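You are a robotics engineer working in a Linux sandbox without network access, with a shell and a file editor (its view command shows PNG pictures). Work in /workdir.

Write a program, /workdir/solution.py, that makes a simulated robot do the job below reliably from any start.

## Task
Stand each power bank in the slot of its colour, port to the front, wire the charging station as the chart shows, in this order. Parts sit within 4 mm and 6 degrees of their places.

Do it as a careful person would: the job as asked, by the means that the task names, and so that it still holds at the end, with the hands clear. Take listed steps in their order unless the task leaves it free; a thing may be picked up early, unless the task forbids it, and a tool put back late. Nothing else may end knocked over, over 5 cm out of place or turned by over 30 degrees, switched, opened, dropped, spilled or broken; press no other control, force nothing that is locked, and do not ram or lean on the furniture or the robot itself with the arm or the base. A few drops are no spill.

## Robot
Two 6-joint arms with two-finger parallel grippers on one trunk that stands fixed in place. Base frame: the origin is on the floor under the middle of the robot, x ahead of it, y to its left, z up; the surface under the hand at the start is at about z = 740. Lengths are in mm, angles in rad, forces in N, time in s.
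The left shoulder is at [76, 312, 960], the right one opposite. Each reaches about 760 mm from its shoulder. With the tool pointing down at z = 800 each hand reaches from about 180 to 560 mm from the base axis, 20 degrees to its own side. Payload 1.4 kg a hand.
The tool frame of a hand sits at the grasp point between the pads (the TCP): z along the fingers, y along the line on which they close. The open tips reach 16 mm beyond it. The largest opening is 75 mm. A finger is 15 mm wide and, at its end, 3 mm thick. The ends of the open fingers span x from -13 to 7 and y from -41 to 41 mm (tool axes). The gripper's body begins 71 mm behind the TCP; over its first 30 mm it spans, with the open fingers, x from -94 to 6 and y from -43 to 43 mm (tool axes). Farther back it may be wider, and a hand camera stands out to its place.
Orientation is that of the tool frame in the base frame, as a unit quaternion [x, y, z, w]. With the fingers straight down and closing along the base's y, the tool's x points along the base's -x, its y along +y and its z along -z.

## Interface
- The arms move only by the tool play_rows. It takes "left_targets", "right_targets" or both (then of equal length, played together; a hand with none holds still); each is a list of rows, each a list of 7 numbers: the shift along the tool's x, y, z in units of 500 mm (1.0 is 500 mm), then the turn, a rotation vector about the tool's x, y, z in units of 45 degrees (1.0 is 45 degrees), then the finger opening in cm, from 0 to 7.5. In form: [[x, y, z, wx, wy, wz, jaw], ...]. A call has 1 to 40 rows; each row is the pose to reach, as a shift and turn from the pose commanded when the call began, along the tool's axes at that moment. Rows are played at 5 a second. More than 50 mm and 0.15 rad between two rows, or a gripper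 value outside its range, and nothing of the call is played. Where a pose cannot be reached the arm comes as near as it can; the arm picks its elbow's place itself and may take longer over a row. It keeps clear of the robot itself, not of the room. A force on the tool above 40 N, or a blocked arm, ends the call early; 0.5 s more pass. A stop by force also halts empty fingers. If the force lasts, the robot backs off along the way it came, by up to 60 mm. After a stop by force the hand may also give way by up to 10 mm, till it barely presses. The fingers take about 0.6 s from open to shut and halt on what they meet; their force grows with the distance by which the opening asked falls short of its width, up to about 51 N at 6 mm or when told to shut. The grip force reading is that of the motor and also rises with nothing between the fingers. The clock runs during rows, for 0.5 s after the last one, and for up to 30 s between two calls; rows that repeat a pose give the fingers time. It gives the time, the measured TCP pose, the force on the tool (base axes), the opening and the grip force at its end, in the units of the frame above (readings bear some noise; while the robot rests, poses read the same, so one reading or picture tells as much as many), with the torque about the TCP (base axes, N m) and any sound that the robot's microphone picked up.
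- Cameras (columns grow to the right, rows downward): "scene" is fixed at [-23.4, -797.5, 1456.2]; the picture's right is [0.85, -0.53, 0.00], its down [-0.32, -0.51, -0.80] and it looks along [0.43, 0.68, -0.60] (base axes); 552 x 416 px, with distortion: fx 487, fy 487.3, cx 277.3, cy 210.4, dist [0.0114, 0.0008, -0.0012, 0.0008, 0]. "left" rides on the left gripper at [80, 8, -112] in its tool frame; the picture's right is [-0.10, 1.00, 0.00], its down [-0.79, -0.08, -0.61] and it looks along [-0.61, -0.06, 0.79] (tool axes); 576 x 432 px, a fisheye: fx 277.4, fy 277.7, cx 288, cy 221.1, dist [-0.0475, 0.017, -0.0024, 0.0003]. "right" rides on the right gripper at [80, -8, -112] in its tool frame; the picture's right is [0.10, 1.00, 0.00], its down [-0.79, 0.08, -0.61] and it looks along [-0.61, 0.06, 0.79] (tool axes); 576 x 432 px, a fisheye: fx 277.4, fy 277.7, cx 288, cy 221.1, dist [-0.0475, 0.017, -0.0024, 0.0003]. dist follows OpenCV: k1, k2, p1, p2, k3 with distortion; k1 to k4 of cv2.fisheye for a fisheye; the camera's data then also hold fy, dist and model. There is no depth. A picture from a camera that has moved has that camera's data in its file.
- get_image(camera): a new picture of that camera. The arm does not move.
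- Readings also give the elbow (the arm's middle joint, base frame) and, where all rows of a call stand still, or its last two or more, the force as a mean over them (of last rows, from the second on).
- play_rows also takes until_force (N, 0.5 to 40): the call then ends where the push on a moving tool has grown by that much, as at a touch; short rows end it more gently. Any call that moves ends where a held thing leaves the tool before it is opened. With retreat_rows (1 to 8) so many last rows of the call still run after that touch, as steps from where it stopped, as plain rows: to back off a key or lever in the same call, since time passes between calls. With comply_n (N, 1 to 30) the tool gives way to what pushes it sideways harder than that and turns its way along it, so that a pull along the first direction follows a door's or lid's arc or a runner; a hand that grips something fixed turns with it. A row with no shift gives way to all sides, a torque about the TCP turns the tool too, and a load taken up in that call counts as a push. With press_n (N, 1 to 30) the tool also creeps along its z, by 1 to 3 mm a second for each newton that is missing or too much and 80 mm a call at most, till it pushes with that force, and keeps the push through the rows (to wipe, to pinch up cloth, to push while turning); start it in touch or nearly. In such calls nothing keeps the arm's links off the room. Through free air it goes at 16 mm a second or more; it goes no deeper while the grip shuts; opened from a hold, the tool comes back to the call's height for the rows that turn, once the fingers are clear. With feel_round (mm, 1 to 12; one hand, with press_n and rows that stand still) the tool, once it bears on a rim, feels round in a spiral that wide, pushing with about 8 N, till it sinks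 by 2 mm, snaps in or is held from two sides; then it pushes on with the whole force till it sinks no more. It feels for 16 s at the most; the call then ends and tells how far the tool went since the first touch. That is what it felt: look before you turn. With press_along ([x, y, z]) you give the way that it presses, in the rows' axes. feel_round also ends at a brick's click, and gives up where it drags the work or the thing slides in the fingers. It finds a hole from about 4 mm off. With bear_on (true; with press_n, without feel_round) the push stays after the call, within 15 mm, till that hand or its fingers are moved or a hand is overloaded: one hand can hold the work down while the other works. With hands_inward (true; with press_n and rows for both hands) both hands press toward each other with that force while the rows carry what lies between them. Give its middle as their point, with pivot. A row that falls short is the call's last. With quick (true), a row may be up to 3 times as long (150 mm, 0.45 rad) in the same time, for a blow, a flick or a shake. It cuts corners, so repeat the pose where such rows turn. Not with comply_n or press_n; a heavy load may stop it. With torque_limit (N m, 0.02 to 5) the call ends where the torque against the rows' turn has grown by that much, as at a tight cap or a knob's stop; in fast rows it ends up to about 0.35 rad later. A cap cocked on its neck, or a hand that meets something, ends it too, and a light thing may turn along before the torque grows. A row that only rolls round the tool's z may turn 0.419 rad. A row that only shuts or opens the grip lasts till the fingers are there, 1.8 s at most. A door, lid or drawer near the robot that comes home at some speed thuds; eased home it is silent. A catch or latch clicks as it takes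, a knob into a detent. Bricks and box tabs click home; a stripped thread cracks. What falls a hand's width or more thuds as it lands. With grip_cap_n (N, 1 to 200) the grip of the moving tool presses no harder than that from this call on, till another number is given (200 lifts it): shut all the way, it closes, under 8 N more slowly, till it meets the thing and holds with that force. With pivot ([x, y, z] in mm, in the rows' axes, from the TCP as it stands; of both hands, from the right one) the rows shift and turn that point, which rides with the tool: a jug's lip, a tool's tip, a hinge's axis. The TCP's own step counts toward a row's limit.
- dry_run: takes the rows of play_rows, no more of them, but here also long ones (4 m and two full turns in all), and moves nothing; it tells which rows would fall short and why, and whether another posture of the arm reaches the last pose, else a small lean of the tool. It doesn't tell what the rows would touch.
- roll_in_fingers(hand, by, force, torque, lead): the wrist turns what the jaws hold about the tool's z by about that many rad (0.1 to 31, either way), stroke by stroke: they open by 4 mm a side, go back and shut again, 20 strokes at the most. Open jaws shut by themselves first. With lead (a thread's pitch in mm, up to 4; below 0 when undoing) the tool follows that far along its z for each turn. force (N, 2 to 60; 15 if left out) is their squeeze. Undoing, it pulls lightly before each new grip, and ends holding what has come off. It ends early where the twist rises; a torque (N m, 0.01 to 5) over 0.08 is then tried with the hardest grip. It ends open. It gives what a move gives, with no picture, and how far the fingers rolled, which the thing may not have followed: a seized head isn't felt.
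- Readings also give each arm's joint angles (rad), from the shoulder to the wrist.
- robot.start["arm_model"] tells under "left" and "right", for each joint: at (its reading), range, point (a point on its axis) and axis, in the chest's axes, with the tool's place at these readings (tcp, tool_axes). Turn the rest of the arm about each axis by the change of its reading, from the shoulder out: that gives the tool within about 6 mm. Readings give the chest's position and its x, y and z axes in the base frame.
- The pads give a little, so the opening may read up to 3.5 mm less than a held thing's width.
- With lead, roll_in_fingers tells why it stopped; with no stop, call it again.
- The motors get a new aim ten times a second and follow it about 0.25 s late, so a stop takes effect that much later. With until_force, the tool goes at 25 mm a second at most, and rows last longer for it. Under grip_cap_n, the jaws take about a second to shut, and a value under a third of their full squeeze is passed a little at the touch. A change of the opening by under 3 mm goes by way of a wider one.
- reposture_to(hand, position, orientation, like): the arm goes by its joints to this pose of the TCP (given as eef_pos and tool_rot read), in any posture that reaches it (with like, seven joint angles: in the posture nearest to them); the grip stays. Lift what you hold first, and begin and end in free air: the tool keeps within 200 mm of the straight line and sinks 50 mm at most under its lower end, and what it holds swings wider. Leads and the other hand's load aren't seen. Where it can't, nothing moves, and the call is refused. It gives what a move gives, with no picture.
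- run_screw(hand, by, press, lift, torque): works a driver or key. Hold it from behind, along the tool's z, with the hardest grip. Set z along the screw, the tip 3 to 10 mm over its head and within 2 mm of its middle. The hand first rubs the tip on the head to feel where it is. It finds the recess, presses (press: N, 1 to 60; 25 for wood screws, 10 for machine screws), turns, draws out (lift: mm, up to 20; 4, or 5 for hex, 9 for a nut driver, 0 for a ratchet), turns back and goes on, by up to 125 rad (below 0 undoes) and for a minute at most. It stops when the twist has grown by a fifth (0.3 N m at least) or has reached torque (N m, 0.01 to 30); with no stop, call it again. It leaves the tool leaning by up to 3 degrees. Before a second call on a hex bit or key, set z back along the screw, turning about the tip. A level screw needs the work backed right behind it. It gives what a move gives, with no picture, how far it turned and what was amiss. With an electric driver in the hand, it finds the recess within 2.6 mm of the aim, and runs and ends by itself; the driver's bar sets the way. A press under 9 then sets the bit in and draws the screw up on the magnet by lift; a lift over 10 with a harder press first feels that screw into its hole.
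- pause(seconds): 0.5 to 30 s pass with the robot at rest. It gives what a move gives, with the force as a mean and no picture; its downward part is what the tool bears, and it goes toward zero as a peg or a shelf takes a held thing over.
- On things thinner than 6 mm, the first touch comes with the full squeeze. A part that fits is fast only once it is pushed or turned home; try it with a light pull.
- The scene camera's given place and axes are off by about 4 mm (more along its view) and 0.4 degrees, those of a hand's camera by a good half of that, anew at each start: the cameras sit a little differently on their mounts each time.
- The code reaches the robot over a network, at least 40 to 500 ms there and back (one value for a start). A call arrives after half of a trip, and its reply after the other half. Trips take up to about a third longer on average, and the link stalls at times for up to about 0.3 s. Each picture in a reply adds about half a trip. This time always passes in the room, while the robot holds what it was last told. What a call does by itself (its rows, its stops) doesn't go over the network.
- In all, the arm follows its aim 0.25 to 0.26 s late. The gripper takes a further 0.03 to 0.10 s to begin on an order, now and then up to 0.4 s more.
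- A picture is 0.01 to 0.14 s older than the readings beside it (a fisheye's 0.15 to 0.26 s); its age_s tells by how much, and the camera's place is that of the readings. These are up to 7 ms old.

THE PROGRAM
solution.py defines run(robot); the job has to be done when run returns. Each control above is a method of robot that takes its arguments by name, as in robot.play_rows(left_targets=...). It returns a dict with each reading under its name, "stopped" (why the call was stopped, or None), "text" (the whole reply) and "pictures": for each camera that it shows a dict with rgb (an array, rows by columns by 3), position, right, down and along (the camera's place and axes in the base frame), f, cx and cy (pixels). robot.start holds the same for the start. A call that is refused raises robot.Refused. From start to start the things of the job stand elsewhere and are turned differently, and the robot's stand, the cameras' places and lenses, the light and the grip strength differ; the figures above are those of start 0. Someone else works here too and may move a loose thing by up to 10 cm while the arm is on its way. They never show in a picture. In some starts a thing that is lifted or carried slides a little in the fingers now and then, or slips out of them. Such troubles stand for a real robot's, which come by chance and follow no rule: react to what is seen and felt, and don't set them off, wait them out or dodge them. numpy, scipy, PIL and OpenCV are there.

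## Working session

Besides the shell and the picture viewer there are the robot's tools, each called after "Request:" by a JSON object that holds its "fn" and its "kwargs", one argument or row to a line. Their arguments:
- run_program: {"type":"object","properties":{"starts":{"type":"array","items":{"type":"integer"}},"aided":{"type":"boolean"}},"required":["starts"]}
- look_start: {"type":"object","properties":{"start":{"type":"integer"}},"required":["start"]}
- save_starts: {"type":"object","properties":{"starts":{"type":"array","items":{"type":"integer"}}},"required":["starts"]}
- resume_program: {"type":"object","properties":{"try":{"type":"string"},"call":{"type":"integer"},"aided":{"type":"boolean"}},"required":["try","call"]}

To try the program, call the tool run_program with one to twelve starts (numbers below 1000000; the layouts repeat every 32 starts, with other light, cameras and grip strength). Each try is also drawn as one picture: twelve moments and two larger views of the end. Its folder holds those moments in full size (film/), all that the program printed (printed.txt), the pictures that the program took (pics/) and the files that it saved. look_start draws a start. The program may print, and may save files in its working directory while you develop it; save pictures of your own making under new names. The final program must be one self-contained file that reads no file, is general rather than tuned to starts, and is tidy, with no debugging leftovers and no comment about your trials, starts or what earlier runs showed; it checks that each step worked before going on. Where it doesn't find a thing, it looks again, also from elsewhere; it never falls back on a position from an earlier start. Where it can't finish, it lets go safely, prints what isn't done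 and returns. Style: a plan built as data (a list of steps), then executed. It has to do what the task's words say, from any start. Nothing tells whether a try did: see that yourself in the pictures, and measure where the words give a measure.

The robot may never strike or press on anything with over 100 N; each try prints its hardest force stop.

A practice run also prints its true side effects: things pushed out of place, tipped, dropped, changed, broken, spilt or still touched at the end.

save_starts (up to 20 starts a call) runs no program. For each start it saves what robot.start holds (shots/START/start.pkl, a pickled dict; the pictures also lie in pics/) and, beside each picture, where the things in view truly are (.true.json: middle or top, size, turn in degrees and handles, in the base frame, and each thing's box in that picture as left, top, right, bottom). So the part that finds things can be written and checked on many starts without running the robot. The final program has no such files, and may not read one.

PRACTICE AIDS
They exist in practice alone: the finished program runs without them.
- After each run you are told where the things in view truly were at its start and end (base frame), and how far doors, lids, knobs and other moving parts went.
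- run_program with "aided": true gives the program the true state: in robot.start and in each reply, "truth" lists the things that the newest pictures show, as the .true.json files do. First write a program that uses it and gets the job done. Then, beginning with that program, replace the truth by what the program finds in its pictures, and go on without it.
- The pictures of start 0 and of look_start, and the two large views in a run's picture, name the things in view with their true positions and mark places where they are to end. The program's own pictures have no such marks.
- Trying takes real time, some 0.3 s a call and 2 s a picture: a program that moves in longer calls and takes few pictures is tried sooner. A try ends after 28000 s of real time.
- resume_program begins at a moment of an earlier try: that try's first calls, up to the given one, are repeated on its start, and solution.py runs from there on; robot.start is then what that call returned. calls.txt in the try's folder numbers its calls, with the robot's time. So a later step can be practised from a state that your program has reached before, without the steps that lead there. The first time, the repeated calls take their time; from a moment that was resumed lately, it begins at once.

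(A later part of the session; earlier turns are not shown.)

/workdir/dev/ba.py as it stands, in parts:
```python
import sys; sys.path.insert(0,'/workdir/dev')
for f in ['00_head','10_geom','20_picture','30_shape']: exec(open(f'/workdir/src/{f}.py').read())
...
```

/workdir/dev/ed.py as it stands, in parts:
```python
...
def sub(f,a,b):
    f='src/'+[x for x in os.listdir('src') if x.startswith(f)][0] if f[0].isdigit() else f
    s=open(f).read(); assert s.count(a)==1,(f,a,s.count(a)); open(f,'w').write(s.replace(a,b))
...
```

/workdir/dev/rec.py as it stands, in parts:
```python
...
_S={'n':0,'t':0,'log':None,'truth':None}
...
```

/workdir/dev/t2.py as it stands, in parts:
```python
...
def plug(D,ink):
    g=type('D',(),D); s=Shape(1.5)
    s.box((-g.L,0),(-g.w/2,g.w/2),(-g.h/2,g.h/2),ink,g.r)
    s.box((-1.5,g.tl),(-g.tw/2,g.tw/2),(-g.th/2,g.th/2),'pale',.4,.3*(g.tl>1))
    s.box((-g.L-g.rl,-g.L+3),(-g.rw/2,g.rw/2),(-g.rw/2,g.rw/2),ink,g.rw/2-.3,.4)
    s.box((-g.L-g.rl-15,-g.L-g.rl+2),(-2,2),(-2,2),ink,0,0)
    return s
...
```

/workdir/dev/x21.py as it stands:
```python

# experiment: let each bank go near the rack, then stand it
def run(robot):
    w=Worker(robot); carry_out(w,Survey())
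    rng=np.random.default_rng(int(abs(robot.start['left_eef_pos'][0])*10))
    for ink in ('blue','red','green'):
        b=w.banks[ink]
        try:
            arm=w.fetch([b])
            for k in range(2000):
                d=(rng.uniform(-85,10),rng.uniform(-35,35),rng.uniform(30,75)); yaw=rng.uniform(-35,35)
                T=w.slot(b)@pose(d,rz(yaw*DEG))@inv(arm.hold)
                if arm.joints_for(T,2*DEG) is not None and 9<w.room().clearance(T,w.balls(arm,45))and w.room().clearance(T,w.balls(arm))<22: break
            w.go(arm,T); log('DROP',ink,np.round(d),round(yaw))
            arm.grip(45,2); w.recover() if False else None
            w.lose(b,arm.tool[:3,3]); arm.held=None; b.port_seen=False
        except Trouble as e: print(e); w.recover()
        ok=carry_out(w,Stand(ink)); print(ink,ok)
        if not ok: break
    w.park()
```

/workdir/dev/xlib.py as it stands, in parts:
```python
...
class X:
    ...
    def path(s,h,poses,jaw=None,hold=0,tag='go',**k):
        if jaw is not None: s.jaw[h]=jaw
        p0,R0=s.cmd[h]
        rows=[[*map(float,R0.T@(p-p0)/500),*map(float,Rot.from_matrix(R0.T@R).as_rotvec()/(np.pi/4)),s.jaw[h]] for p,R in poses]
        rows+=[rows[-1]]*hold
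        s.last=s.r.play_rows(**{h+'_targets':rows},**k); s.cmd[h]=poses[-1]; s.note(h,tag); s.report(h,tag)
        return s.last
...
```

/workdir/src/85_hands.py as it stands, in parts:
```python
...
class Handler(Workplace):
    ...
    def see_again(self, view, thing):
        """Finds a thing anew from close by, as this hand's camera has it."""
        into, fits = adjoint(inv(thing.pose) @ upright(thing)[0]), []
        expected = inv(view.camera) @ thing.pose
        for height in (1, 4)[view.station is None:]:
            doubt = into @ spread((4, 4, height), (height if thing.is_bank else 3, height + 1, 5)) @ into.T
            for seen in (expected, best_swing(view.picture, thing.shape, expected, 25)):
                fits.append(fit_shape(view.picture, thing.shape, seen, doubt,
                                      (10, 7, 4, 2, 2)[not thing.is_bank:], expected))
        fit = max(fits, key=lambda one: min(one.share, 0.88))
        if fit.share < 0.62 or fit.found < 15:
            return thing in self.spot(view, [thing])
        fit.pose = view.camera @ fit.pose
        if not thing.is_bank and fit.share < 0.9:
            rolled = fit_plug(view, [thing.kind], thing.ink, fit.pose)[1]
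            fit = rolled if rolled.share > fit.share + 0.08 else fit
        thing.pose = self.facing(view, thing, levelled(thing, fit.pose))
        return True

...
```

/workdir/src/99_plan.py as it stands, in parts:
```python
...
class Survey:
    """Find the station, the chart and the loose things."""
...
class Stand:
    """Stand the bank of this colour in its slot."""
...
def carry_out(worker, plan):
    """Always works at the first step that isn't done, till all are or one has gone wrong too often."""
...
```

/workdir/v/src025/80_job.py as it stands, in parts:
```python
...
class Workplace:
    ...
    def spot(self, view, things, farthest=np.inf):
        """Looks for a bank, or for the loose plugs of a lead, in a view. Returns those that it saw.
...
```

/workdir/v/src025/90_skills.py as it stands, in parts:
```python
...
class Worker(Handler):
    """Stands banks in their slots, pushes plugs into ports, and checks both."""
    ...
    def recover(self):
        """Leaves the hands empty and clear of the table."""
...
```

```bash
cd /workdir && python3 - <<'E'
import sys,re
sys.path.insert(0,'/workdir/dev')
from ed import *
sub('85','''            return thing in self.spot(view, [thing])
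''','''            loose = [thing] if thing.is_bank else [plug for plug in self.leads[thing.ink] if not plug.placed]
            return thing in self.spot(view, loose)
''')
s=open('dev/x21.py').read()
s=s.replace("carry_out(w,Survey())","carry_out(w,[Survey()])").replace("ok=carry_out(w,Stand(ink));","carry_out(w,[Stand(ink)]); ok=b.placed;").replace("; w.recover() if False else None","").replace("    w=Worker(robot);","    _S['cap']=420; w=Worker(robot);")
open('dev/x21.py','w').write(s)
E
./build.sh dev dev/x21.py; cat dev/x21.py; sed -n 1,400p src/60_sight.py
```

```text
# experiment: let each bank go near the rack, then stand it
def run(robot):
    _S['cap']=420; w=Worker(robot); carry_out(w,[Survey()])
    rng=np.random.default_rng(int(abs(robot.start['left_eef_pos'][0])*10))
    for ink in ('blue','red','green'):
        b=w.banks[ink]
        try:
            arm=w.fetch([b])
            for k in range(2000):
                d=(rng.uniform(-85,10),rng.uniform(-35,35),rng.uniform(30,75)); yaw=rng.uniform(-35,35)
                T=w.slot(b)@pose(d,rz(yaw*DEG))@inv(arm.hold)
                if arm.joints_for(T,2*DEG) is not None and 9<w.room().clearance(T,w.balls(arm,45))and w.room().clearance(T,w.balls(arm))<22: break
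            w.go(arm,T); log('DROP',ink,np.round(d),round(yaw))
            arm.grip(45,2)
            w.lose(b,arm.tool[:3,3]); arm.held=None; b.port_seen=False
        except Trouble as e: print(e); w.recover()
        carry_out(w,[Stand(ink)]); ok=b.placed; print(ink,ok)
        if not ok: break
    w.park()
# ---------------------------------------------------------------- finding things in a picture

PLAIN_PORT = 0.22
FARTHEST = 1100.0               # nothing of the job lies farther from the robot
TABLE_COLOUR = np.array([200.0, 190, 150])
LEAST_INK = {"red": 0.15, "green": 0.08, "blue": 0.1, "yellow": 0.17}


def corners(box):
    """Points on the edges of a box."""
    return grid(*np.linspace(box[0], box[1], 3).T)


class View:
    """A picture, where its camera stood, and the colours in it, judged against the table's."""

    def __init__(self, picture, camera):
        self.picture, self.camera = picture, camera
        self.station = None                 # the station's pose, if it shows
        spots = self.pixels(grid(np.arange(260, 700, 15), np.arange(-560, 600, 15), [TABLE]))
        spots = spots[picture.shows(spots)]
        samples = picture.nearest(picture.rgb, spots) if len(spots) > 20 else TABLE_COLOUR[None]
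        warmth = (samples[:, 0] - samples[:, 2]) / (samples.sum(1) + 30)
        usual = (warmth > np.percentile(warmth, 30)) | (len(samples) == 1)
        table = np.median(samples[usual], 0)
        inks = ink_maps(cv2.GaussianBlur(picture.rgb, (0, 0), 0.7) * (TABLE_COLOUR / np.maximum(table, 10)))
        light = ink_maps(TABLE_COLOUR)[4] - inks[..., 4]
        self.strengths = {ink: inks[..., INKS.index(ink)] / least for ink, least in LEAST_INK.items()}
        self.masks = {ink: strength > 1 for ink, strength in self.strengths.items()}
        coloured = np.any(list(self.masks.values()), 0)
        self.masks["dark"] = (light < -0.2) & ~coloured
        self.masks["pale"] = (inks[..., 5] > -0.03) & (light > -0.1) & ~coloured
        self.masks["bare"] = (np.abs(inks[..., 5] + 0.088) < 0.045) & (light > -0.2) & ~coloured

    def pixels(self, points):
        return self.picture.project(apply(inv(self.camera), points))

    def on_level(self, pixels, height):
        """Where the rays through these pixels meet the level so high above the table."""
        rays = self.picture.rays(pixels) @ self.camera[:3, :3].T
        lengths = (TABLE + height - self.camera[2, 3]) / np.minimum(rays[:, 2], -1e-3)
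        return self.camera[:3, 3] + rays * lengths[:, None]

    def outline_of(self, T, boxes, margin):
        """A mask of these boxes, grown by `margin` mm, in the frame T."""
        mask = np.zeros(self.picture.clear.shape, np.uint8)
        for box in boxes:
            points = apply(inv(self.camera) @ T, corners(box + [[-margin], [margin]]))
            points = points[points[:, 2] > 1]
            if len(points) > 2:
                hull = cv2.convexHull(np.round(self.picture.project(points)).astype(np.int32))
                cv2.fillConvexPoly(mask, hull, 1)
        return mask > 0

    def off_table(self, station):
        """A mask of all that lies beyond the table's top."""
        rows, columns = np.mgrid[:self.picture.size[1]:4, :self.picture.size[0]:4]
        places = apply(inv(station), self.on_level(np.c_[columns.ravel(), rows.ravel()] + 1.5, 0))[:, :2]
        outside = ((places < TABLE_TOP[0] + (-5, 8)) | (places > TABLE_TOP[1] - 8)).any(1)
        return cv2.resize(outside.reshape(rows.shape).astype(np.uint8), self.picture.clear.shape[::-1],
                          interpolation=cv2.INTER_NEAREST) > 0

    def rate(self, layer, probes, weights, places, unknown):
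        """For each place (x, y, heading) on the table, the weighted sum of a layer at the probes."""
        cos, sin = np.cos(places[:, 2:]), np.sin(places[:, 2:])
        x, y, z = probes.T
        pixels = self.pixels(np.stack([places[:, :1] + cos * x - sin * y, places[:, 1:2] + sin * x + cos * y,
                                       0 * cos + z + TABLE], -1))
        return np.where(self.picture.shows(pixels), self.picture.nearest(layer, pixels), unknown) @ weights

    def fit(self, shape, T, covariance, reaches=(6, 4, 2, 2)):
        """Fits a shape that lies near the pose T; the fit's pose is in the base frame."""
        fit = fit_shape(self.picture, shape, inv(self.camera) @ T, covariance, reaches)
        fit.pose = self.camera @ fit.pose
        return fit


def soft(mask, blur):
    return cv2.GaussianBlur(mask.astype(np.float32), (0, 0), blur)


def place_pose(place, height=0.0):
    return pose((place[0], place[1], TABLE + height), rz(place[2]))


def spot_station(view):
    """The likeliest pose of the station, by the colours of its parts."""
    probes = {ink: grid([10, 50, 90], [y - 14, y + 14], [25]) for ink, y in SLOTS.items()}
    layers = {ink: soft(ndimage.binary_dilation(view.masks[ink], iterations=3), 2) for ink in SLOTS}
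    probes.update(pale=grid([10, 75], [-200, -130, -90, -30, 30, 90], [65]),
                  dark=grid([10, 50, 95], [-282, -242], [65]),
                  bare=grid([-25], [-260, -165, -60, 0, 60, 150, 250], [0]))
    layers.update({ink: soft(view.masks[ink], 2) for ink in ("pale", "dark", "bare")})
    best = np.array([500.0, 20, 0])
    for steps in (grid(np.arange(-130, 131, 10), np.arange(-260, 261, 10), np.arange(-16, 17, 4) * DEG),
                  grid(np.arange(-10, 11, 2), np.arange(-10, 11, 2), np.arange(-4, 4.1, 1) * DEG)):
        places = best + steps
        scores = sum(view.rate(layers[ink], points, np.ones(len(points)), places, 0.4)
                     for ink, points in probes.items())
        best = places[scores.argmax()]
    return place_pose(best)


def spot_chart(views, station):
    """The likeliest pose of the chart's foot, by the leads that are drawn on it."""
    turn = np.linspace(0, np.pi, 11)
    probes = {ink: apply(CHART_LEAN, np.c_[0 * turn, (a + b + (a - b) * np.cos(turn)) / 2,
                                           163 - (160 - low) * np.abs(np.sin(turn)) ** 0.75])
              for ink, (a, b, low) in CHART_LINES.items()}
    layers = []
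    for view in views:
        view = copy.copy(view)
        view.picture = view.picture.without(view.outline_of(station, np.r_[STATION.boxes, GAPS], 2))
        for ink, points in probes.items():
            mask = view.masks[ink] & (view.picture.clear > 0)
            thin = mask & ~ndimage.binary_opening(mask, np.ones((7, 7)))
            layers.append((view, points, ndimage.distance_transform_edt(~thin)))
    best = np.r_[apply(station, (220, 0, 0))[:2], heading(station)]
    for step, count, width in ((16, 8, 8), (5, 4, 4), (1.5, 3, 2)):
        span = np.arange(-count, count + 1) * step
        places = best + grid(span, span, span * 0.2 * DEG)
        scores = sum(view.rate(np.exp(-distance / width), points, np.ones(len(points)), places, 0.3)
                     for view, points, distance in layers)
        best = places[scores.argmax()]
    return place_pose(best)


def thick_spots(view, mask, height, least, most, spacing):
    """Places above the table where the mask is between `least` and `most` mm in radius."""
    depth = cv2.distanceTransform((mask & (view.picture.clear > 0)).astype(np.uint8), cv2.DIST_L2, 5)
    depth = cv2.GaussianBlur(depth, (0, 0), 1.0)
    rows, columns = np.nonzero((depth == cv2.dilate(depth, np.ones((5, 5), np.uint8))) & (depth > 1.3))
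    if not len(rows):
        return []
    points = view.on_level(np.c_[columns, rows], height)
    radii = depth[rows, columns] * np.linalg.norm(points - view.camera[:3, 3], axis=1) / view.picture.focal[0]
    spots = []
    for i in np.argsort(-radii):
        if least < radii[i] < most and np.hypot(*points[i, :2]) < FARTHEST \
                and all(np.linalg.norm(points[i] - p) > spacing for p in spots):
            spots.append(points[i])
    return spots


def spot_bank(view, bank, hidden):
    """The best fit of this bank anywhere on the table in the view, or None."""
    mask = view.masks[bank.ink] & ~hidden
    tint = (view.strengths[bank.ink] > 0.2) & ndimage.binary_dilation(mask, iterations=25) & ~hidden
    layer = 0.4 * soft(mask, 1.0) + 0.6 * soft(tint, 1.0) + 0.5 * hidden
    coarse = grid(np.arange(-36, 37, 9), np.arange(-36, 37, 9), np.arange(0, 180, 7.5) * DEG)
    fine = grid(np.arange(-8, 9, 2), np.arange(-8, 9, 2), np.arange(-8, 9, 2) * DEG)
    fits = []
    for stance, share, found in ((ON_EDGE[0], 0.55, 25), (FLAT[0], 0.68, 36), (ON_END[0], 0.68, 36)):
        size, guesses = np.abs(stance @ BANK), []
        inside = grid(np.linspace(-0.46, 0.46, 7), [-0.4, 0.4], [0.07, 0.5, 0.95]) * size
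        for spot in thick_spots(view, mask, size[2] / 2, 7, 45, 30)[:3]:
            places = np.r_[spot[:2], 0] + coarse
            places = places[view.rate(layer, inside, np.ones(len(inside)), places, 0.5).argmax()] + fine
            scores = view.rate(layer, inside, np.ones(len(inside)), places, 0.5)
            guesses.append(places[scores > scores.max() - 0.3].mean(0))
        if has_fallen(bank) and abs(upright(bank)[1][2] - size[2]) < 1:
            guesses.append(np.r_[bank.pose[:2, 3], heading(upright(bank)[0])])
        doubt = spread(np.abs([10, 10, 2] @ stance), np.abs([1, 1, 10] @ stance))
        for guess in guesses:
            for twist in (0, -12, 12, -24, 24):
                T = place_pose(guess, size[2] / 2) @ pose(axes=rz(twist * DEG) @ stance)
                fit = view.fit(bank.shape, T, doubt, (10, 7, 4, 2, 2))
                if fit.share > share and fit.found > found:
                    fits.append(fit)
                if not 0.3 < fit.share < 0.8:
                    break
    return max(fits, key=lambda fit: fit.found * fit.share, default=None)


class Silhouette:
    """What a view shows of a bank. `alike` marks where other things of its colour show."""

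    def __init__(self, view, ink, hidden, alike):
        self.view, self.alike = view, alike
        mask = view.masks[ink] & ~alike & (view.picture.clear > 0)
        solid = ndimage.binary_opening(view.strengths[ink] > 0.45, np.ones((7, 7)))
        self.layer = np.maximum(soft(solid * (1 - 0.3 * alike), 1.0), 0.25 * hidden)
        self.rays = np.zeros((0, 3))
        for spot in thick_spots(view, mask, 25, 5, 45, 30)[:1]:
            solid &= ~alike & (view.picture.clear > 0)
            parts = ndimage.label(solid)[0]
            pixels = np.argwhere(mask & solid)[:, ::-1]
            pixels = pixels[np.linalg.norm(view.on_level(pixels, 25) - spot, axis=1) < 40]
            pixels = np.argwhere(np.isin(parts, view.picture.nearest(parts, pixels)))[:, ::-1]
            self.rays = view.picture.rays(pixels[::len(pixels) // 80 + 1]) @ view.camera[:3, :3].T

    def rate(self, places, axes):
        """For poses of the bank, from 0 to 1: how much of it lies on the silhouette, and how much of that it covers."""
        probes = grid(np.linspace(-1, 1, 5), [-1, 1], [-1, 0, 1]) * (BANK / 2 - 3)
        probes = places[:, None] + probes @ axes.swapaxes(1, 2)
        pixels, picture = self.view.pixels(probes), self.view.picture
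        inside = np.where(picture.shows(pixels), picture.nearest(self.layer, pixels), 0.8).mean(1)
        eyes, ways = (self.view.camera[:3, 3] - places)[:, None] @ axes, self.rays @ axes + 1e-9
        middles, halves = -eyes / ways, (BANK / 2 + 1) / np.abs(ways)
        covered = ((middles - halves).max(2) < (middles + halves).min(2)).mean(1)
        lowest = probes[..., 2].min(1) - TABLE
        return (inside + covered) / 2 - np.maximum(0, -lowest) / 60 - np.maximum(0, lowest - 5) / 1500


def spot_tumbled(silhouettes, shape, others):
    """The fit of a bank that best suits these silhouettes, however it lies; `others` are fits that compete."""
    def rate(places, axes):
        return np.mean([one.rate(places, axes) for one in silhouettes], 0)

    view, way, random = copy.copy(silhouettes[-1].view), silhouettes[-1].rays.mean(0), np.random.default_rng(0)
    places = view.on_level(view.pixels(view.camera[:3, 3] + way), random.uniform(10, 90, 4000))
    axes = Rotation.from_quat(random.normal(size=(4000, 4))).as_matrix()
    best = np.argsort(-rate(places, axes))[:40]
    for step in (12, 10, 8, 6, 4, 3, 2, 1.5, 1):
        steps = step * random.normal(size=(1600, 6)) * (np.arange(1600) >= 40)[:, None]
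        places = np.tile(places[best], (40, 1)) + 0.7 * steps[:, :3]
        axes = np.tile(axes[best], (40, 1, 1)) @ Rotation.from_rotvec(steps[:, 3:] * DEG).as_matrix()
        scores = rate(places, axes)
        best = 40 * scores.reshape(40, 40).argmax(0) + np.arange(40)
    view.picture = view.picture.without(silhouettes[-1].alike)
    fits = others + [view.fit(shape, pose(places[i], axes[i]), spread(2, 2), (5, 3, 2, 2))
                     for i in best[np.argsort(-scores[best])[:8]]]
    poses = np.array([fit.pose for fit in fits])
    scores = rate(poses[:, :3, 3], poses[:, :3, :3]) + [0.05 * fit.share for fit in fits]
    return fits[scores.argmax()] if scores.max() > 0.88 else None


def spot_slotted(view, bank, guesses):
    """The best fit of a bank that is in a slot, near one of these poses, or None."""
    shape, top = slotted_bank_shape(bank.ink), grid(np.linspace(-44, 44, 9), [-6, 0, 6], [BANK[2] / 2])
    fits = []
    for T in guesses:
        fit = view.fit(shape, T, spread((3, 2, 3), (1, 3, 1)))
        pixels = view.pixels(apply(fit.pose, top))
        tinted = view.picture.nearest(view.strengths[bank.ink], pixels[view.picture.shows(pixels)]) > 0.2
        if fit.share > 0.55 and fit.found > 15 and len(tinted) > 9 and tinted.mean() > 0.9:
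            fits.append(fit)
    return max(fits, key=lambda fit: fit.share, default=None)


def spot_port(view, ink, T):
    """Looks for the port on the end of a bank that faces along the -x of T.

    Returns how plainly it shows (0 to 1) and its place across and up that end; None if that isn't in view.
    """
    eye = apply(inv(T), view.camera[:3, 3]) - BANK_PORT
    ys, zs = np.arange(-8.5, 8.6, 0.5), np.arange(-13, 17.1, 0.5)
    pixels = view.pixels(apply(T, BANK_PORT + grid([0], ys, zs))).reshape(len(ys), len(zs), 2)
    if np.linalg.norm(eye) > min(330, -eye[0] / 0.4) or not view.picture.shows(pixels).all():
        return None
    strength = ink_maps(view.picture.colours(pixels))[..., INKS.index(ink)]
    usual = np.median(strength, axis=1, keepdims=True)
    if np.median(usual) < LEAST_INK[ink]:
        return None
    lack = np.clip((usual - strength) / np.median(usual), -0.2, 1).astype(np.float32)
    patch = cv2.blur(lack, (7, 19), borderType=cv2.BORDER_CONSTANT)
    plain = patch - np.maximum(np.roll(patch, 10, 1), np.roll(patch, -10, 1)).clip(0)
    i, j = np.unravel_index(plain.argmax(), plain.shape)
    weights = np.clip(lack - 0.2, 0, 0.5) * (np.abs(zs - zs[j]) < 4.5) + 1e-9
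    return plain[i, j], weights.sum(1) @ ys / weights.sum(), weights.sum(0) @ zs / weights.sum()


def is_upside_down(view, T):
    """Tells if the larger line of lettering plainly shows below the smaller on the broad side of a bank at T."""
    eye, zs = apply(inv(T), view.camera[:3, 3]), np.arange(-17, 17.1, 0.5)
    pixels = view.pixels(apply(T, grid(np.arange(-20, 21), [np.sign(eye[1]) * BANK[1] / 2], zs)))
    if np.linalg.norm(eye) > min(330, abs(eye[1]) / 0.5) or not view.picture.shows(pixels).all():
        return False
    light = np.log(view.picture.colours(pixels.reshape(-1, len(zs), 2)).min(2).mean(0) + 20)
    lines = np.convolve(light, np.repeat([-1 / 8, 0, 1 / 9, 0, -1 / 8], [4, 6, 9, 6, 4]), "valid")
    lower, upper = max(zip(lines, lines[25:]), key=sum)
    return upper > 0.01 and lower > 1.3 * upper + 0.02


PLUG_PROBES = np.r_[np.c_[grid([-10, -5, 0, 5, 10], [-3, 0, 3], [5]), np.ones(15)],
                    np.c_[grid([-16, -20, -25, -30], [0], [4]), np.full(4, 2.0)],
                    np.c_[grid([19, 22, 25], [0], [4]), np.full(3, -2.0)],
                    np.c_[grid([-8, 8], [-14, 14], [4]), np.full(4, -1.0)],
                    np.c_[grid([-22], [-9, 9], [4]), np.full(2, -1.5)]]


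def fit_plug(view, kinds, ink, T):
    """The best (kind, fit) of a plug that lies near this pose: flat, on its edge, or held aslant by its cable."""
    def fits(*rolls):
        return [(kind, view.fit(plug_shape(kind, ink), T @ pose(axes=rx(roll * DEG)),
                                spread((4, 3, 3), (15 if roll % 90 else 3, 6, 6)), (5, 3, 2, 2)))
                for kind in kinds for roll in rolls if kind != "round" or not roll]

    def worth(pair):
        return pair[1].share - 0.1 * min(1, 2 * abs(pair[1].pose[2, 1]))

    best = max(fits(0, 90), key=worth)
    return max([best] + fits(45, -45), key=worth) if 0.55 < best[1].share < 0.9 else best


def spot_plugs(view, kinds, ink, hidden):
    """All plugs of these kinds and this ink that lie in the view, as (kind, fit), the best first."""
    mask = view.masks[ink] & ~hidden
    layer = soft(mask, 0.8)
    around = grid(np.arange(-14, 15, 2), np.arange(-14, 15, 2), np.arange(0, 360, 8) * DEG)
    found = []
    for spot in thick_spots(view, mask, 5, 3.6, 18, 14)[:10]:
        places = around + np.r_[spot[:2], 0]
        scores = view.rate(layer, PLUG_PROBES[:, :3], PLUG_PROBES[:, 3], places, 0.3)
        change = places - places[scores.argmax()]
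        rivals = [True, np.cos(change[:, 2]) < -0.5, np.hypot(*change[:, :2].T) > 11]
        fits = [fit_plug(view, kinds, ink, place_pose(places[i], 5))
                for i in [(scores * among).argmax() for among in rivals]
                if scores[i] > max(12, scores.max() - 7)]
        found += [(kind, fit) for kind, fit in fits if fit.share > 0.55 and fit.found > 15]
    found.sort(key=lambda pair: -pair[1].share)
    return [(kind, fit) for i, (kind, fit) in enumerate(found)
            if all(apart(fit.pose, other.pose) > 12 for _, other in found[:i])]
```

Request:
{"fn": "run_program", "kwargs": {
  "starts": [64,66,67,72,77,80,87,91,92,93,94,95],
  "aided": true
}}

```text
start 64: the program ran to its end; ended at 355 s after 161 calls; force stops 0; side effects: none; picture: runs/026_start64/film.png
truly, at the start (base frame, mm): power bank middle [499.0, 347.0, 768.0], turned -74.0 degrees; power bank middle [460.0, 429.0, 768.0], turned 89.0 degrees; power bank middle [503.0, 289.0, 768.0], turned -94.0 degrees; red lead middle [358.0, 272.0, 742.0]; large plug middle [298.0, 192.0, 744.0], turned 155.0 degrees; small plug middle [334.0, 176.0, 744.0], turned 155.0 degrees; green lead middle [248.0, -351.0, 742.0]; large plug middle [303.0, -268.0, 744.0], turned -22.0 degrees; small plug middle [266.0, -254.0, 744.0], turned -22.0 degrees; blue lead middle [591.0, 350.0, 742.0]; large plug middle [610.0, 252.0, 744.0], turned -157.0 degrees; small plug middle [647.0, 269.0, 744.0], turned -157.0 degrees; yellow lead middle [488.0, -461.0, 742.0]; large plug middle [516.0, -366.0, 744.0], turned -5.0 degrees; small plug middle [476.0, -364.0, 744.0], turned -5.0 degrees; black lead middle [606.0, -523.0, 742.0]
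truly, at the end (base frame, mm): power bank middle [511.0, 208.0, 774.0], turned -91.0 degrees; power bank middle [509.0, 160.0, 774.0], turned -90.0 degrees; power bank middle [509.0, 111.0, 774.0], turned -90.0 degrees; red lead middle [358.0, 272.0, 742.0]; large plug middle [298.0, 192.0, 744.0], turned 155.0 degrees; small plug middle [334.0, 176.0, 744.0], turned 155.0 degrees; green lead middle [248.0, -351.0, 742.0]; large plug middle [303.0, -268.0, 744.0], turned -22.0 degrees; small plug middle [266.0, -254.0, 744.0], turned -22.0 degrees; blue lead middle [591.0, 350.0, 742.0]; large plug middle [610.0, 252.0, 744.0], turned -157.0 degrees; small plug middle [647.0, 269.0, 744.0], turned -157.0 degrees; yellow lead middle [488.0, -461.0, 742.0]; large plug middle [516.0, -366.0, 744.0], turned -5.0 degrees; small plug middle [476.0, -364.0, 744.0], turned -5.0 degrees; black lead middle [606.0, -523.0, 742.0]
blue True
red True
green True

start 66: the program ran to its end; ended at 394 s after 187 calls; force stops 0; side effects: none; picture: runs/026_start66/film.png
truly, at the start (base frame, mm): power bank middle [474.0, 491.0, 768.0], turned -73.0 degrees; power bank middle [515.0, 616.0, 768.0], turned 173.0 degrees; power bank middle [479.0, 431.0, 768.0], turned -99.0 degrees; red lead middle [252.0, 470.0, 742.0]; large plug middle [277.0, 373.0, 744.0], turned -154.0 degrees; small plug middle [312.0, 392.0, 744.0], turned -154.0 degrees; green lead middle [257.0, -310.0, 742.0]; large plug middle [334.0, -247.0, 744.0], turned -39.0 degrees; small plug middle [302.0, -222.0, 744.0], turned -39.0 degrees; blue lead middle [626.0, 399.0, 742.0]; large plug middle [643.0, 300.0, 744.0], turned -159.0 degrees; small plug middle [680.0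, 316.0, 744.0], turned -159.0 degrees; yellow lead middle [431.0, -195.0, 742.0]; large plug middle [419.0, -96.0, 744.0], turned 19.0 degrees; small plug middle [381.0, -110.0, 744.0], turned 19.0 degrees; black lead middle [696.0, -222.0, 742.0]
truly, at the end (base frame, mm): power bank middle [509.0, 358.0, 774.0], turned -90.0 degrees; power bank middle [511.0, 309.0, 774.0], turned -90.0 degrees; power bank middle [511.0, 262.0, 774.0], turned -89.0 degrees; red lead middle [252.0, 470.0, 742.0]; large plug middle [277.0, 373.0, 744.0], turned -154.0 degrees; small plug middle [312.0, 392.0, 744.0], turned -154.0 degrees; green lead middle [257.0, -310.0, 742.0]; large plug middle [334.0, -247.0, 744.0], turned -39.0 degrees; small plug middle [302.0, -222.0, 744.0], turned -39.0 degrees; blue lead middle [626.0, 399.0, 742.0]; large plug middle [643.0, 300.0, 744.0], turned -159.0 degrees; small plug middle [680.0, 316.0, 744.0], turned -159.0 degrees; yellow lead middle [431.0, -195.0, 742.0]; large plug middle [419.0, -96.0, 744.0], turned 19.0 degrees; small plug middle [381.0, -110.0, 744.0], turned 19.0 degrees; black lead middle [696.0, -222.0, 742.0]
blue True
red True
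Trouble: stopped in row 8 (left hand): the held thing left the tool; the commanded pose is now the measured one.
green True

start 67: the program ran to its end; ended at 489 s after 231 calls; force stops 0; side effects: none; picture: runs/026_start67/film.png
truly, at the start (base frame, mm): power bank middle [475.0, 386.0, 768.0], turned -94.0 degrees; power bank middle [517.0, 510.0, 768.0], turned -124.0 degrees; power bank middle [504.0, 335.0, 768.0], turned -79.0 degrees; red lead middle [336.0, 284.0, 742.0]; large plug middle [330.0, 184.0, 744.0], turned -172.0 degrees; small plug middle [369.0, 191.0, 744.0], turned -172.0 degrees; green lead middle [267.0, -424.0, 742.0]; large plug middle [338.0, -355.0, 744.0], turned -35.0 degrees; small plug middle [305.0, -333.0, 744.0], turned -35.0 degrees; blue lead middle [681.0, 377.0, 742.0]; large plug middle [616.0, 300.0, 744.0], turned 151.0 degrees; small plug middle [652.0, 282.0, 744.0], turned 151.0 degrees; yellow lead middle [489.0, -429.0, 742.0]; large plug middle [491.0, -330.0, 744.0], turned 10.0 degrees; small plug middle [452.0, -338.0, 744.0], turned 10.0 degrees; black lead middle [610.0, -462.0, 742.0]
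truly, at the end (base frame, mm): power bank middle [509.0, 258.0, 774.0], turned -90.0 degrees; power bank middle [509.0, 210.0, 774.0], turned -90.0 degrees; power bank middle [510.0, 161.0, 774.0], turned -90.0 degrees; red lead middle [333.0, 291.0, 742.0]; large plug middle [327.0, 187.0, 744.0], turned -174.0 degrees; small plug middle [368.0, 203.0, 744.0], turned -173.0 degrees; green lead middle [267.0, -424.0, 742.0]; large plug middle [338.0, -355.0, 744.0], turned -35.0 degrees; small plug middle [305.0, -333.0, 744.0], turned -35.0 degrees; blue lead middle [681.0, 377.0, 742.0]; large plug middle [616.0, 300.0, 744.0], turned 151.0 degrees; small plug middle [652.0, 282.0, 744.0], turned 151.0 degrees; yellow lead middle [489.0, -429.0, 742.0]; large plug middle [491.0, -330.0, 744.0], turned 10.0 degrees; small plug middle [452.0, -338.0, 744.0], turned 10.0 degrees; black lead middle [610.0, -462.0, 742.0]
blue True
red True
green True

start 72: the program ran to its end; ended at 545 s after 226 calls; force stops 0; side effects: none; picture: runs/026_start72/film.png
truly, at the start (base frame, mm): power bank middle [461.0, 307.0, 768.0], turned -83.0 degrees; power bank middle [558.0, 411.0, 768.0], turned 5.0 degrees; power bank middle [480.0, 248.0, 768.0], turned -79.0 degrees; red lead middle [253.0, 197.0, 742.0]; large plug middle [267.0, 99.0, 744.0], turned -160.0 degrees; small plug middle [304.0, 113.0, 744.0], turned -160.0 degrees; green lead middle [318.0, -445.0, 742.0]; large plug middle [314.0, -346.0, 744.0], turned 14.0 degrees; small plug middle [275.0, -357.0, 744.0], turned 14.0 degrees; blue lead middle [659.0, 207.0, 742.0]; large plug middle [678.0, 109.0, 744.0], turned -158.0 degrees; small plug middle [714.0, 125.0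, 744.0], turned -158.0 degrees; yellow lead middle [395.0, -488.0, 742.0]; large plug middle [417.0, -391.0, 744.0], turned -1.0 degrees; small plug middle [377.0, -392.0, 744.0], turned -1.0 degrees; black lead middle [525.0, -515.0, 742.0]
truly, at the end (base frame, mm): power bank middle [509.0, 158.0, 774.0], turned -90.0 degrees; power bank middle [509.0, 110.0, 774.0], turned -90.0 degrees; power bank middle [510.0, 62.0, 774.0], turned -89.0 degrees; red lead middle [253.0, 197.0, 742.0]; large plug middle [267.0, 99.0, 744.0], turned -160.0 degrees; small plug middle [304.0, 113.0, 744.0], turned -160.0 degrees; green lead middle [318.0, -445.0, 742.0]; large plug middle [314.0, -346.0, 744.0], turned 14.0 degrees; small plug middle [275.0, -357.0, 744.0], turned 14.0 degrees; blue lead middle [659.0, 207.0, 742.0]; large plug middle [678.0, 109.0, 744.0], turned -158.0 degrees; small plug middle [714.0, 125.0, 744.0], turned -158.0 degrees; yellow lead middle [395.0, -488.0, 742.0]; large plug middle [417.0, -391.0, 744.0], turned -1.0 degrees; small plug middle [377.0, -392.0, 744.0], turned -1.0 degrees; black lead middle [525.0, -515.0, 742.0]
blue True
red True
green True

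start 77: the program ran to its end; ended at 384 s after 169 calls; force stops 0; side effects: none; picture: runs/026_start77/film.png
truly, at the start (base frame, mm): power bank middle [531.0, 463.0, 768.0], turned -78.0 degrees; power bank middle [574.0, 592.0, 768.0], turned -139.0 degrees; power bank middle [404.0, 249.0, 768.0], turned 88.0 degrees; red lead middle [371.0, 427.0, 742.0]; large plug middle [375.0, 327.0, 744.0], turned -166.0 degrees; small plug middle [414.0, 338.0, 744.0], turned -166.0 degrees; green lead middle [391.0, -322.0, 742.0]; large plug middle [468.0, -259.0, 744.0], turned -39.0 degrees; small plug middle [436.0, -235.0, 744.0], turned -39.0 degrees; blue lead middle [707.0, 474.0, 742.0]; large plug middle [704.0, 374.0, 744.0], turned -170.0 degrees; small plug middle [744.0, 382.0, 744.0], turned -170.0 degrees; yellow lead middle [542.0, -374.0, 742.0]; large plug middle [565.0, -278.0, 744.0], turned -2.0 degrees; small plug middle [525.0, -278.0, 744.0], turned -2.0 degrees; black lead middle [764.0, -362.0, 742.0]
truly, at the end (base frame, mm): power bank middle [559.0, 308.0, 774.0], turned -90.0 degrees; power bank middle [559.0, 260.0, 774.0], turned -90.0 degrees; power bank middle [559.0, 212.0, 774.0], turned -90.0 degrees; red lead middle [371.0, 427.0, 742.0]; large plug middle [375.0, 327.0, 744.0], turned -166.0 degrees; small plug middle [414.0, 338.0, 744.0], turned -166.0 degrees; green lead middle [391.0, -322.0, 742.0]; large plug middle [468.0, -259.0, 744.0], turned -39.0 degrees; small plug middle [436.0, -235.0, 744.0], turned -39.0 degrees; blue lead middle [707.0, 474.0, 742.0]; large plug middle [704.0, 374.0, 744.0], turned -170.0 degrees; small plug middle [744.0, 382.0, 744.0], turned -170.0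 degrees; yellow lead middle [542.0, -374.0, 742.0]; large plug middle [565.0, -278.0, 744.0], turned -2.0 degrees; small plug middle [525.0, -278.0, 744.0], turned -2.0 degrees; black lead middle [764.0, -362.0, 742.0]
blue True
red True
green True

start 80: the program ran to its end; ended at 500 s after 223 calls; force stops 0; side effects: none; picture: runs/026_start80/film.png
truly, at the start (base frame, mm): power bank middle [544.0, 492.0, 768.0], turned -84.0 degrees; power bank middle [536.0, 602.0, 768.0], turned 112.0 degrees; power bank middle [534.0, 422.0, 768.0], turned -82.0 degrees; red lead middle [421.0, 519.0, 742.0]; large plug middle [376.0, 430.0, 744.0], turned 165.0 degrees; small plug middle [415.0, 421.0, 744.0], turned 165.0 degrees; green lead middle [345.0, -251.0, 742.0]; large plug middle [418.0, -184.0, 744.0], turned -36.0 degrees; small plug middle [384.0, -161.0, 744.0], turned -36.0 degrees; blue lead middle [681.0, 505.0, 742.0]; large plug middle [667.0, 407.0, 744.0], turned -177.0 degrees; small plug middle [707.0, 410.0, 744.0], turned -177.0 degrees; yellow lead middle [488.0, -218.0, 742.0]; large plug middle [501.0, -120.0, 744.0], turned 4.0 degrees; small plug middle [461.0, -124.0, 744.0], turned 4.0 degrees; black lead middle [740.0, -288.0, 742.0]
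truly, at the end (base frame, mm): power bank middle [561.0, 358.0, 774.0], turned -90.0 degrees; power bank middle [559.0, 310.0, 774.0], turned -90.0 degrees; power bank middle [559.0, 262.0, 774.0], turned -90.0 degrees; red lead middle [421.0, 519.0, 742.0]; large plug middle [376.0, 430.0, 744.0], turned 165.0 degrees; small plug middle [415.0, 421.0, 744.0], turned 165.0 degrees; green lead middle [345.0, -251.0, 742.0]; large plug middle [418.0, -184.0, 744.0], turned -36.0 degrees; small plug middle [384.0, -161.0, 744.0], turned -36.0 degrees; blue lead middle [681.0, 505.0, 742.0]; large plug middle [667.0, 407.0, 744.0], turned -177.0 degrees; small plug middle [707.0, 410.0, 744.0], turned -177.0 degrees; yellow lead middle [488.0, -218.0, 742.0]; large plug middle [501.0, -120.0, 744.0], turned 4.0 degrees; small plug middle [461.0, -124.0, 744.0], turned 4.0 degrees; black lead middle [740.0, -288.0, 742.0]
blue True
red True
green True

start 87: the program ran to its end; ended at 535 s after 216 calls; force stops 0; side effects: none; picture: runs/026_start87/film.png
truly, at the start (base frame, mm): power bank middle [517.0, 297.0, 768.0], turned -78.0 degrees; power bank middle [491.0, 418.0, 768.0], turned 102.0 degrees; power bank middle [538.0, 210.0, 768.0], turned -98.0 degrees; red lead middle [303.0, 258.0, 742.0]; large plug middle [332.0, 163.0, 744.0], turned -152.0 degrees; small plug middle [367.0, 183.0, 744.0], turned -152.0 degrees; green lead middle [397.0, -547.0, 743.0]; large plug middle [462.0, -470.0, 745.0], turned -29.0 degrees; small plug middle [423.0, -452.0, 744.0], turned -27.0 degrees; blue lead middle [676.0, 350.0, 742.0]; large plug middle [635.0, 259.0, 744.0], turned 167.0 degrees; small plug middle [674.0, 251.0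, 744.0], turned 167.0 degrees; yellow lead middle [470.0, -480.0, 742.0]; large plug middle [466.0, -381.0, 744.0], turned 14.0 degrees; small plug middle [428.0, -392.0, 744.0], turned 13.0 degrees; black lead middle [726.0, -454.0, 742.0]
truly, at the end (base frame, mm): power bank middle [559.0, 158.0, 774.0], turned -90.0 degrees; power bank middle [559.0, 110.0, 774.0], turned -90.0 degrees; power bank middle [559.0, 62.0, 774.0], turned -90.0 degrees; red lead middle [303.0, 258.0, 742.0]; large plug middle [332.0, 163.0, 744.0], turned -152.0 degrees; small plug middle [367.0, 183.0, 744.0], turned -152.0 degrees; green lead middle [397.0, -547.0, 743.0]; large plug middle [462.0, -470.0, 745.0], turned -29.0 degrees; small plug middle [423.0, -452.0, 744.0], turned -27.0 degrees; blue lead middle [676.0, 350.0, 742.0]; large plug middle [635.0, 259.0, 744.0], turned 167.0 degrees; small plug middle [674.0, 251.0, 744.0], turned 167.0 degrees; yellow lead middle [470.0, -480.0, 742.0]; large plug middle [466.0, -381.0, 744.0], turned 14.0 degrees; small plug middle [428.0, -392.0, 744.0], turned 13.0 degrees; black lead middle [726.0, -454.0, 742.0]
blue True
red True
stopped in row 12 (left hand): the held thing left the tool; the commanded pose is now the measured one
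green True

start 91: the program ran to its end; ended at 419 s after 203 calls; force stops 0; side effects: none; picture: runs/026_start91/film.png
truly, at the start (base frame, mm): power bank middle [477.0, 449.0, 768.0], turned -78.0 degrees; power bank middle [436.0, 541.0, 768.0], turned -29.0 degrees; power bank middle [383.0, 321.0, 768.0], turned -88.0 degrees; red lead middle [350.0, 492.0, 742.0]; large plug middle [318.0, 398.0, 744.0], turned 173.0 degrees; small plug middle [358.0, 394.0, 744.0], turned 173.0 degrees; green lead middle [432.0, -273.0, 743.0]; large plug middle [450.0, -173.0, 744.0], turned 11.0 degrees; small plug middle [411.0, -182.0, 744.0], turned 12.0 degrees; blue lead middle [655.0, 492.0, 742.0]; large plug middle [598.0, 411.0, 744.0], turned 156.0 degrees; small plug middle [635.0, 396.0, 744.0], turned 156.0 degrees; yellow lead middle [427.0, -403.0, 742.0]; large plug middle [500.0, -334.0, 744.0], turned -35.0 degrees; small plug middle [467.0, -312.0, 744.0], turned -35.0 degrees; black lead middle [670.0, -379.0, 742.0]
truly, at the end (base frame, mm): power bank middle [509.0, 307.0, 774.0], turned -90.0 degrees; power bank middle [509.0, 260.0, 774.0], turned 90.0 degrees; power bank middle [509.0, 212.0, 774.0], turned -90.0 degrees; red lead middle [346.0, 494.0, 742.0]; large plug middle [303.0, 408.0, 744.0], turned 161.0 degrees; small plug middle [317.0, 401.0, 744.0], turned 156.0 degrees; green lead middle [432.0, -273.0, 743.0]; large plug middle [450.0, -173.0, 744.0], turned 11.0 degrees; small plug middle [411.0, -182.0, 744.0], turned 12.0 degrees; blue lead middle [655.0, 492.0, 742.0]; large plug middle [598.0, 411.0, 744.0], turned 156.0 degrees; small plug middle [635.0, 396.0, 744.0], turned 156.0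 degrees; yellow lead middle [427.0, -403.0, 742.0]; large plug middle [500.0, -334.0, 744.0], turned -35.0 degrees; small plug middle [467.0, -312.0, 744.0], turned -35.0 degrees; black lead middle [670.0, -379.0, 742.0]
blue True
stopped in row 11 (left hand): the held thing left the tool; the commanded pose is now the measured one
red True
Trouble: the green bank doesn't stand right.
green True

start 92: the program ran to its end; ended at 431 s after 195 calls; force stops 0; side effects: none; picture: runs/026_start92/film.png
truly, at the start (base frame, mm): power bank middle [500.0, 386.0, 768.0], turned 90.0 degrees; power bank middle [515.0, 440.0, 768.0], turned -110.0 degrees; power bank middle [469.0, 327.0, 768.0], turned -93.0 degrees; red lead middle [313.0, 327.0, 742.0]; large plug middle [290.0, 231.0, 744.0], turned 178.0 degrees; small plug middle [330.0, 231.0, 744.0], turned 178.0 degrees; green lead middle [382.0, -442.0, 742.0]; large plug middle [405.0, -346.0, 744.0], turned -2.0 degrees; small plug middle [365.0, -346.0, 744.0], turned -2.0 degrees; blue lead middle [762.0, 313.0, 742.0]; yellow lead middle [450.0, -470.0, 742.0]; large plug middle [488.0, -378.0, 744.0], turned -11.0 degrees; small plug middle [449.0, -372.0, 744.0], turned -11.0 degrees; black lead middle [635.0, -465.0, 742.0]; round plug middle [659.0, -369.0, 745.0], turned -3.0 degrees; round plug middle [619.0, -367.0, 745.0], turned -3.0 degrees
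truly, at the end (base frame, mm): power bank middle [509.0, 258.0, 774.0], turned -90.0 degrees; power bank middle [509.0, 210.0, 774.0], turned -90.0 degrees; power bank middle [510.0, 162.0, 774.0], turned -89.0 degrees; red lead middle [313.0, 327.0, 742.0]; small plug middle [330.0, 231.0, 744.0], turned 178.0 degrees; green lead middle [382.0, -442.0, 742.0]; large plug middle [405.0, -346.0, 744.0], turned -2.0 degrees; small plug middle [365.0, -346.0, 744.0], turned -2.0 degrees; blue lead middle [762.0, 313.0, 742.0]; large plug middle [700.0, 234.0, 744.0], turned 153.0 degrees; small plug middle [736.0, 217.0, 744.0], turned 153.0 degrees; yellow lead middle [450.0, -470.0, 742.0]; large plug middle [488.0, -378.0, 744.0], turned -11.0 degrees; small plug middle [449.0, -372.0, 744.0], turned -11.0 degrees; black lead middle [635.0, -465.0, 742.0]; round plug middle [659.0, -369.0, 745.0], turned -3.0 degrees
blue True
red True
green True

start 93: the program ran to its end; ended at 554 s after 219 calls; force stops 0; side effects: none; picture: runs/026_start93/film.png
truly, at the start (base frame, mm): power bank middle [489.0, 382.0, 768.0], turned 13.0 degrees; power bank middle [463.0, 478.0, 768.0], turned -79.0 degrees; power bank middle [533.0, 289.0, 768.0], turned -76.0 degrees; red lead middle [418.0, 297.0, 742.0]; large plug middle [388.0, 202.0, 744.0], turned 174.0 degrees; small plug middle [427.0, 199.0, 744.0], turned 174.0 degrees; green lead middle [463.0, -349.0, 743.0]; large plug middle [478.0, -257.0, 744.0], turned -11.0 degrees; small plug middle [439.0, -251.0, 744.0], turned -11.0 degrees; blue lead middle [694.0, 394.0, 742.0]; large plug middle [668.0, 298.0, 744.0], turned 176.0 degrees; small plug middle [707.0, 297.0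, 744.0], turned 176.0 degrees; yellow lead middle [416.0, -408.0, 742.0]; large plug middle [465.0, -321.0, 744.0], turned -18.0 degrees; small plug middle [427.0, -310.0, 744.0], turned -18.0 degrees; black lead middle [702.0, -500.0, 742.0]
truly, at the end (base frame, mm): power bank middle [559.0, 208.0, 774.0], turned -90.0 degrees; power bank middle [559.0, 160.0, 774.0], turned -90.0 degrees; power bank middle [560.0, 112.0, 774.0], turned 90.0 degrees; red lead middle [415.0, 296.0, 742.0]; large plug middle [388.0, 202.0, 744.0], turned 174.0 degrees; small plug middle [428.0, 197.0, 744.0], turned 177.0 degrees; green lead middle [463.0, -349.0, 743.0]; large plug middle [478.0, -257.0, 744.0], turned -11.0 degrees; small plug middle [439.0, -251.0, 744.0], turned -11.0 degrees; blue lead middle [694.0, 394.0, 742.0]; large plug middle [668.0, 298.0, 744.0], turned 176.0 degrees; small plug middle [707.0, 297.0, 744.0], turned 176.0 degrees; yellow lead middle [416.0, -408.0, 742.0]; large plug middle [465.0, -321.0, 744.0], turned -18.0 degrees; small plug middle [427.0, -310.0, 744.0], turned -18.0 degrees; black lead middle [702.0, -500.0, 742.0]
blue True
red True
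green True

start 94: the program ran to its end; ended at 346 s after 146 calls; force stops 0; side effects: none; picture: runs/026_start94/film.png
truly, at the start (base frame, mm): power bank middle [529.0, 386.0, 768.0], turned -93.0 degrees; power bank middle [551.0, 488.0, 768.0], turned 26.0 degrees; power bank middle [428.0, 245.0, 768.0], turned -71.0 degrees; red lead middle [476.0, 368.0, 742.0]; large plug middle [501.0, 329.0, 744.0], turned 156.0 degrees; small plug middle [538.0, 314.0, 744.0], turned 156.0 degrees; green lead middle [332.0, -394.0, 742.0]; large plug middle [398.0, -319.0, 744.0], turned -30.0 degrees; small plug middle [363.0, -300.0, 744.0], turned -30.0 degrees; blue lead middle [744.0, 407.0, 742.0]; large plug middle [722.0, 310.0, 744.0], turned 179.0 degrees; small plug middle [762.0, 311.0, 744.0], turned 179.0 degrees; yellow lead middle [532.0, -469.0, 743.0]; large plug middle [537.0, -371.0, 745.0], turned 8.0 degrees; small plug middle [500.0, -376.0, 744.0], turned 9.0 degrees; black lead middle [565.0, -446.0, 743.0]
truly, at the end (base frame, mm): power bank middle [559.0, 258.0, 774.0], turned -90.0 degrees; power bank middle [559.0, 210.0, 774.0], turned 90.0 degrees; power bank middle [559.0, 161.0, 774.0], turned -90.0 degrees; red lead middle [465.0, 377.0, 742.0]; large plug middle [462.0, 326.0, 744.0], turned 120.0 degrees; small plug middle [480.0, 309.0, 744.0], turned 111.0 degrees; green lead middle [332.0, -394.0, 742.0]; large plug middle [398.0, -319.0, 744.0], turned -30.0 degrees; small plug middle [363.0, -300.0, 744.0], turned -30.0 degrees; blue lead middle [744.0, 407.0, 742.0]; large plug middle [722.0, 310.0, 744.0], turned 179.0 degrees; small plug middle [762.0, 311.0, 744.0], turned 179.0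 degrees; yellow lead middle [532.0, -469.0, 743.0]; large plug middle [537.0, -371.0, 745.0], turned 8.0 degrees; small plug middle [500.0, -376.0, 744.0], turned 9.0 degrees; black lead middle [565.0, -446.0, 743.0]
blue True
red True
green True

start 95: the program ran to its end; ended at 443 s after 192 calls; force stops 0; side effects: none; picture: runs/026_start95/film.png
truly, at the start (base frame, mm): power bank middle [499.0, 374.0, 768.0], turned -89.0 degrees; power bank middle [471.0, 477.0, 768.0], turned 108.0 degrees; power bank middle [475.0, 319.0, 768.0], turned 82.0 degrees; red lead middle [263.0, 277.0, 742.0]; large plug middle [289.0, 181.0, 744.0], turned -153.0 degrees; small plug middle [324.0, 200.0, 744.0], turned -153.0 degrees; green lead middle [321.0, -341.0, 742.0]; large plug middle [312.0, -242.0, 744.0], turned 16.0 degrees; small plug middle [274.0, -255.0, 744.0], turned 16.0 degrees; blue lead middle [635.0, 413.0, 742.0]; large plug middle [634.0, 313.0, 744.0], turned -169.0 degrees; small plug middle [673.0, 322.0, 744.0], turned -169.0 degrees; yellow lead middle [450.0, -310.0, 742.0]; large plug middle [421.0, -215.0, 744.0], turned 28.0 degrees; small plug middle [386.0, -235.0, 744.0], turned 28.0 degrees; black lead middle [611.0, -399.0, 742.0]
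truly, at the end (base frame, mm): power bank middle [509.0, 259.0, 774.0], turned -90.0 degrees; power bank middle [509.0, 210.0, 774.0], turned -90.0 degrees; power bank middle [509.0, 163.0, 774.0], turned -90.0 degrees; red lead middle [259.0, 278.0, 742.0]; large plug middle [289.0, 181.0, 744.0], turned -153.0 degrees; small plug middle [321.0, 205.0, 744.0], turned -150.0 degrees; green lead middle [321.0, -341.0, 742.0]; large plug middle [312.0, -242.0, 744.0], turned 16.0 degrees; small plug middle [274.0, -255.0, 744.0], turned 16.0 degrees; blue lead middle [635.0, 413.0, 742.0]; large plug middle [634.0, 313.0, 744.0], turned -169.0 degrees; small plug middle [673.0, 322.0, 744.0], turned -169.0 degrees; yellow lead middle [450.0, -310.0, 742.0]; large plug middle [421.0, -215.0, 744.0], turned 28.0 degrees; small plug middle [386.0, -235.0, 744.0], turned 28.0 degrees; black lead middle [611.0, -399.0, 742.0]
blue True
red True
green True
```

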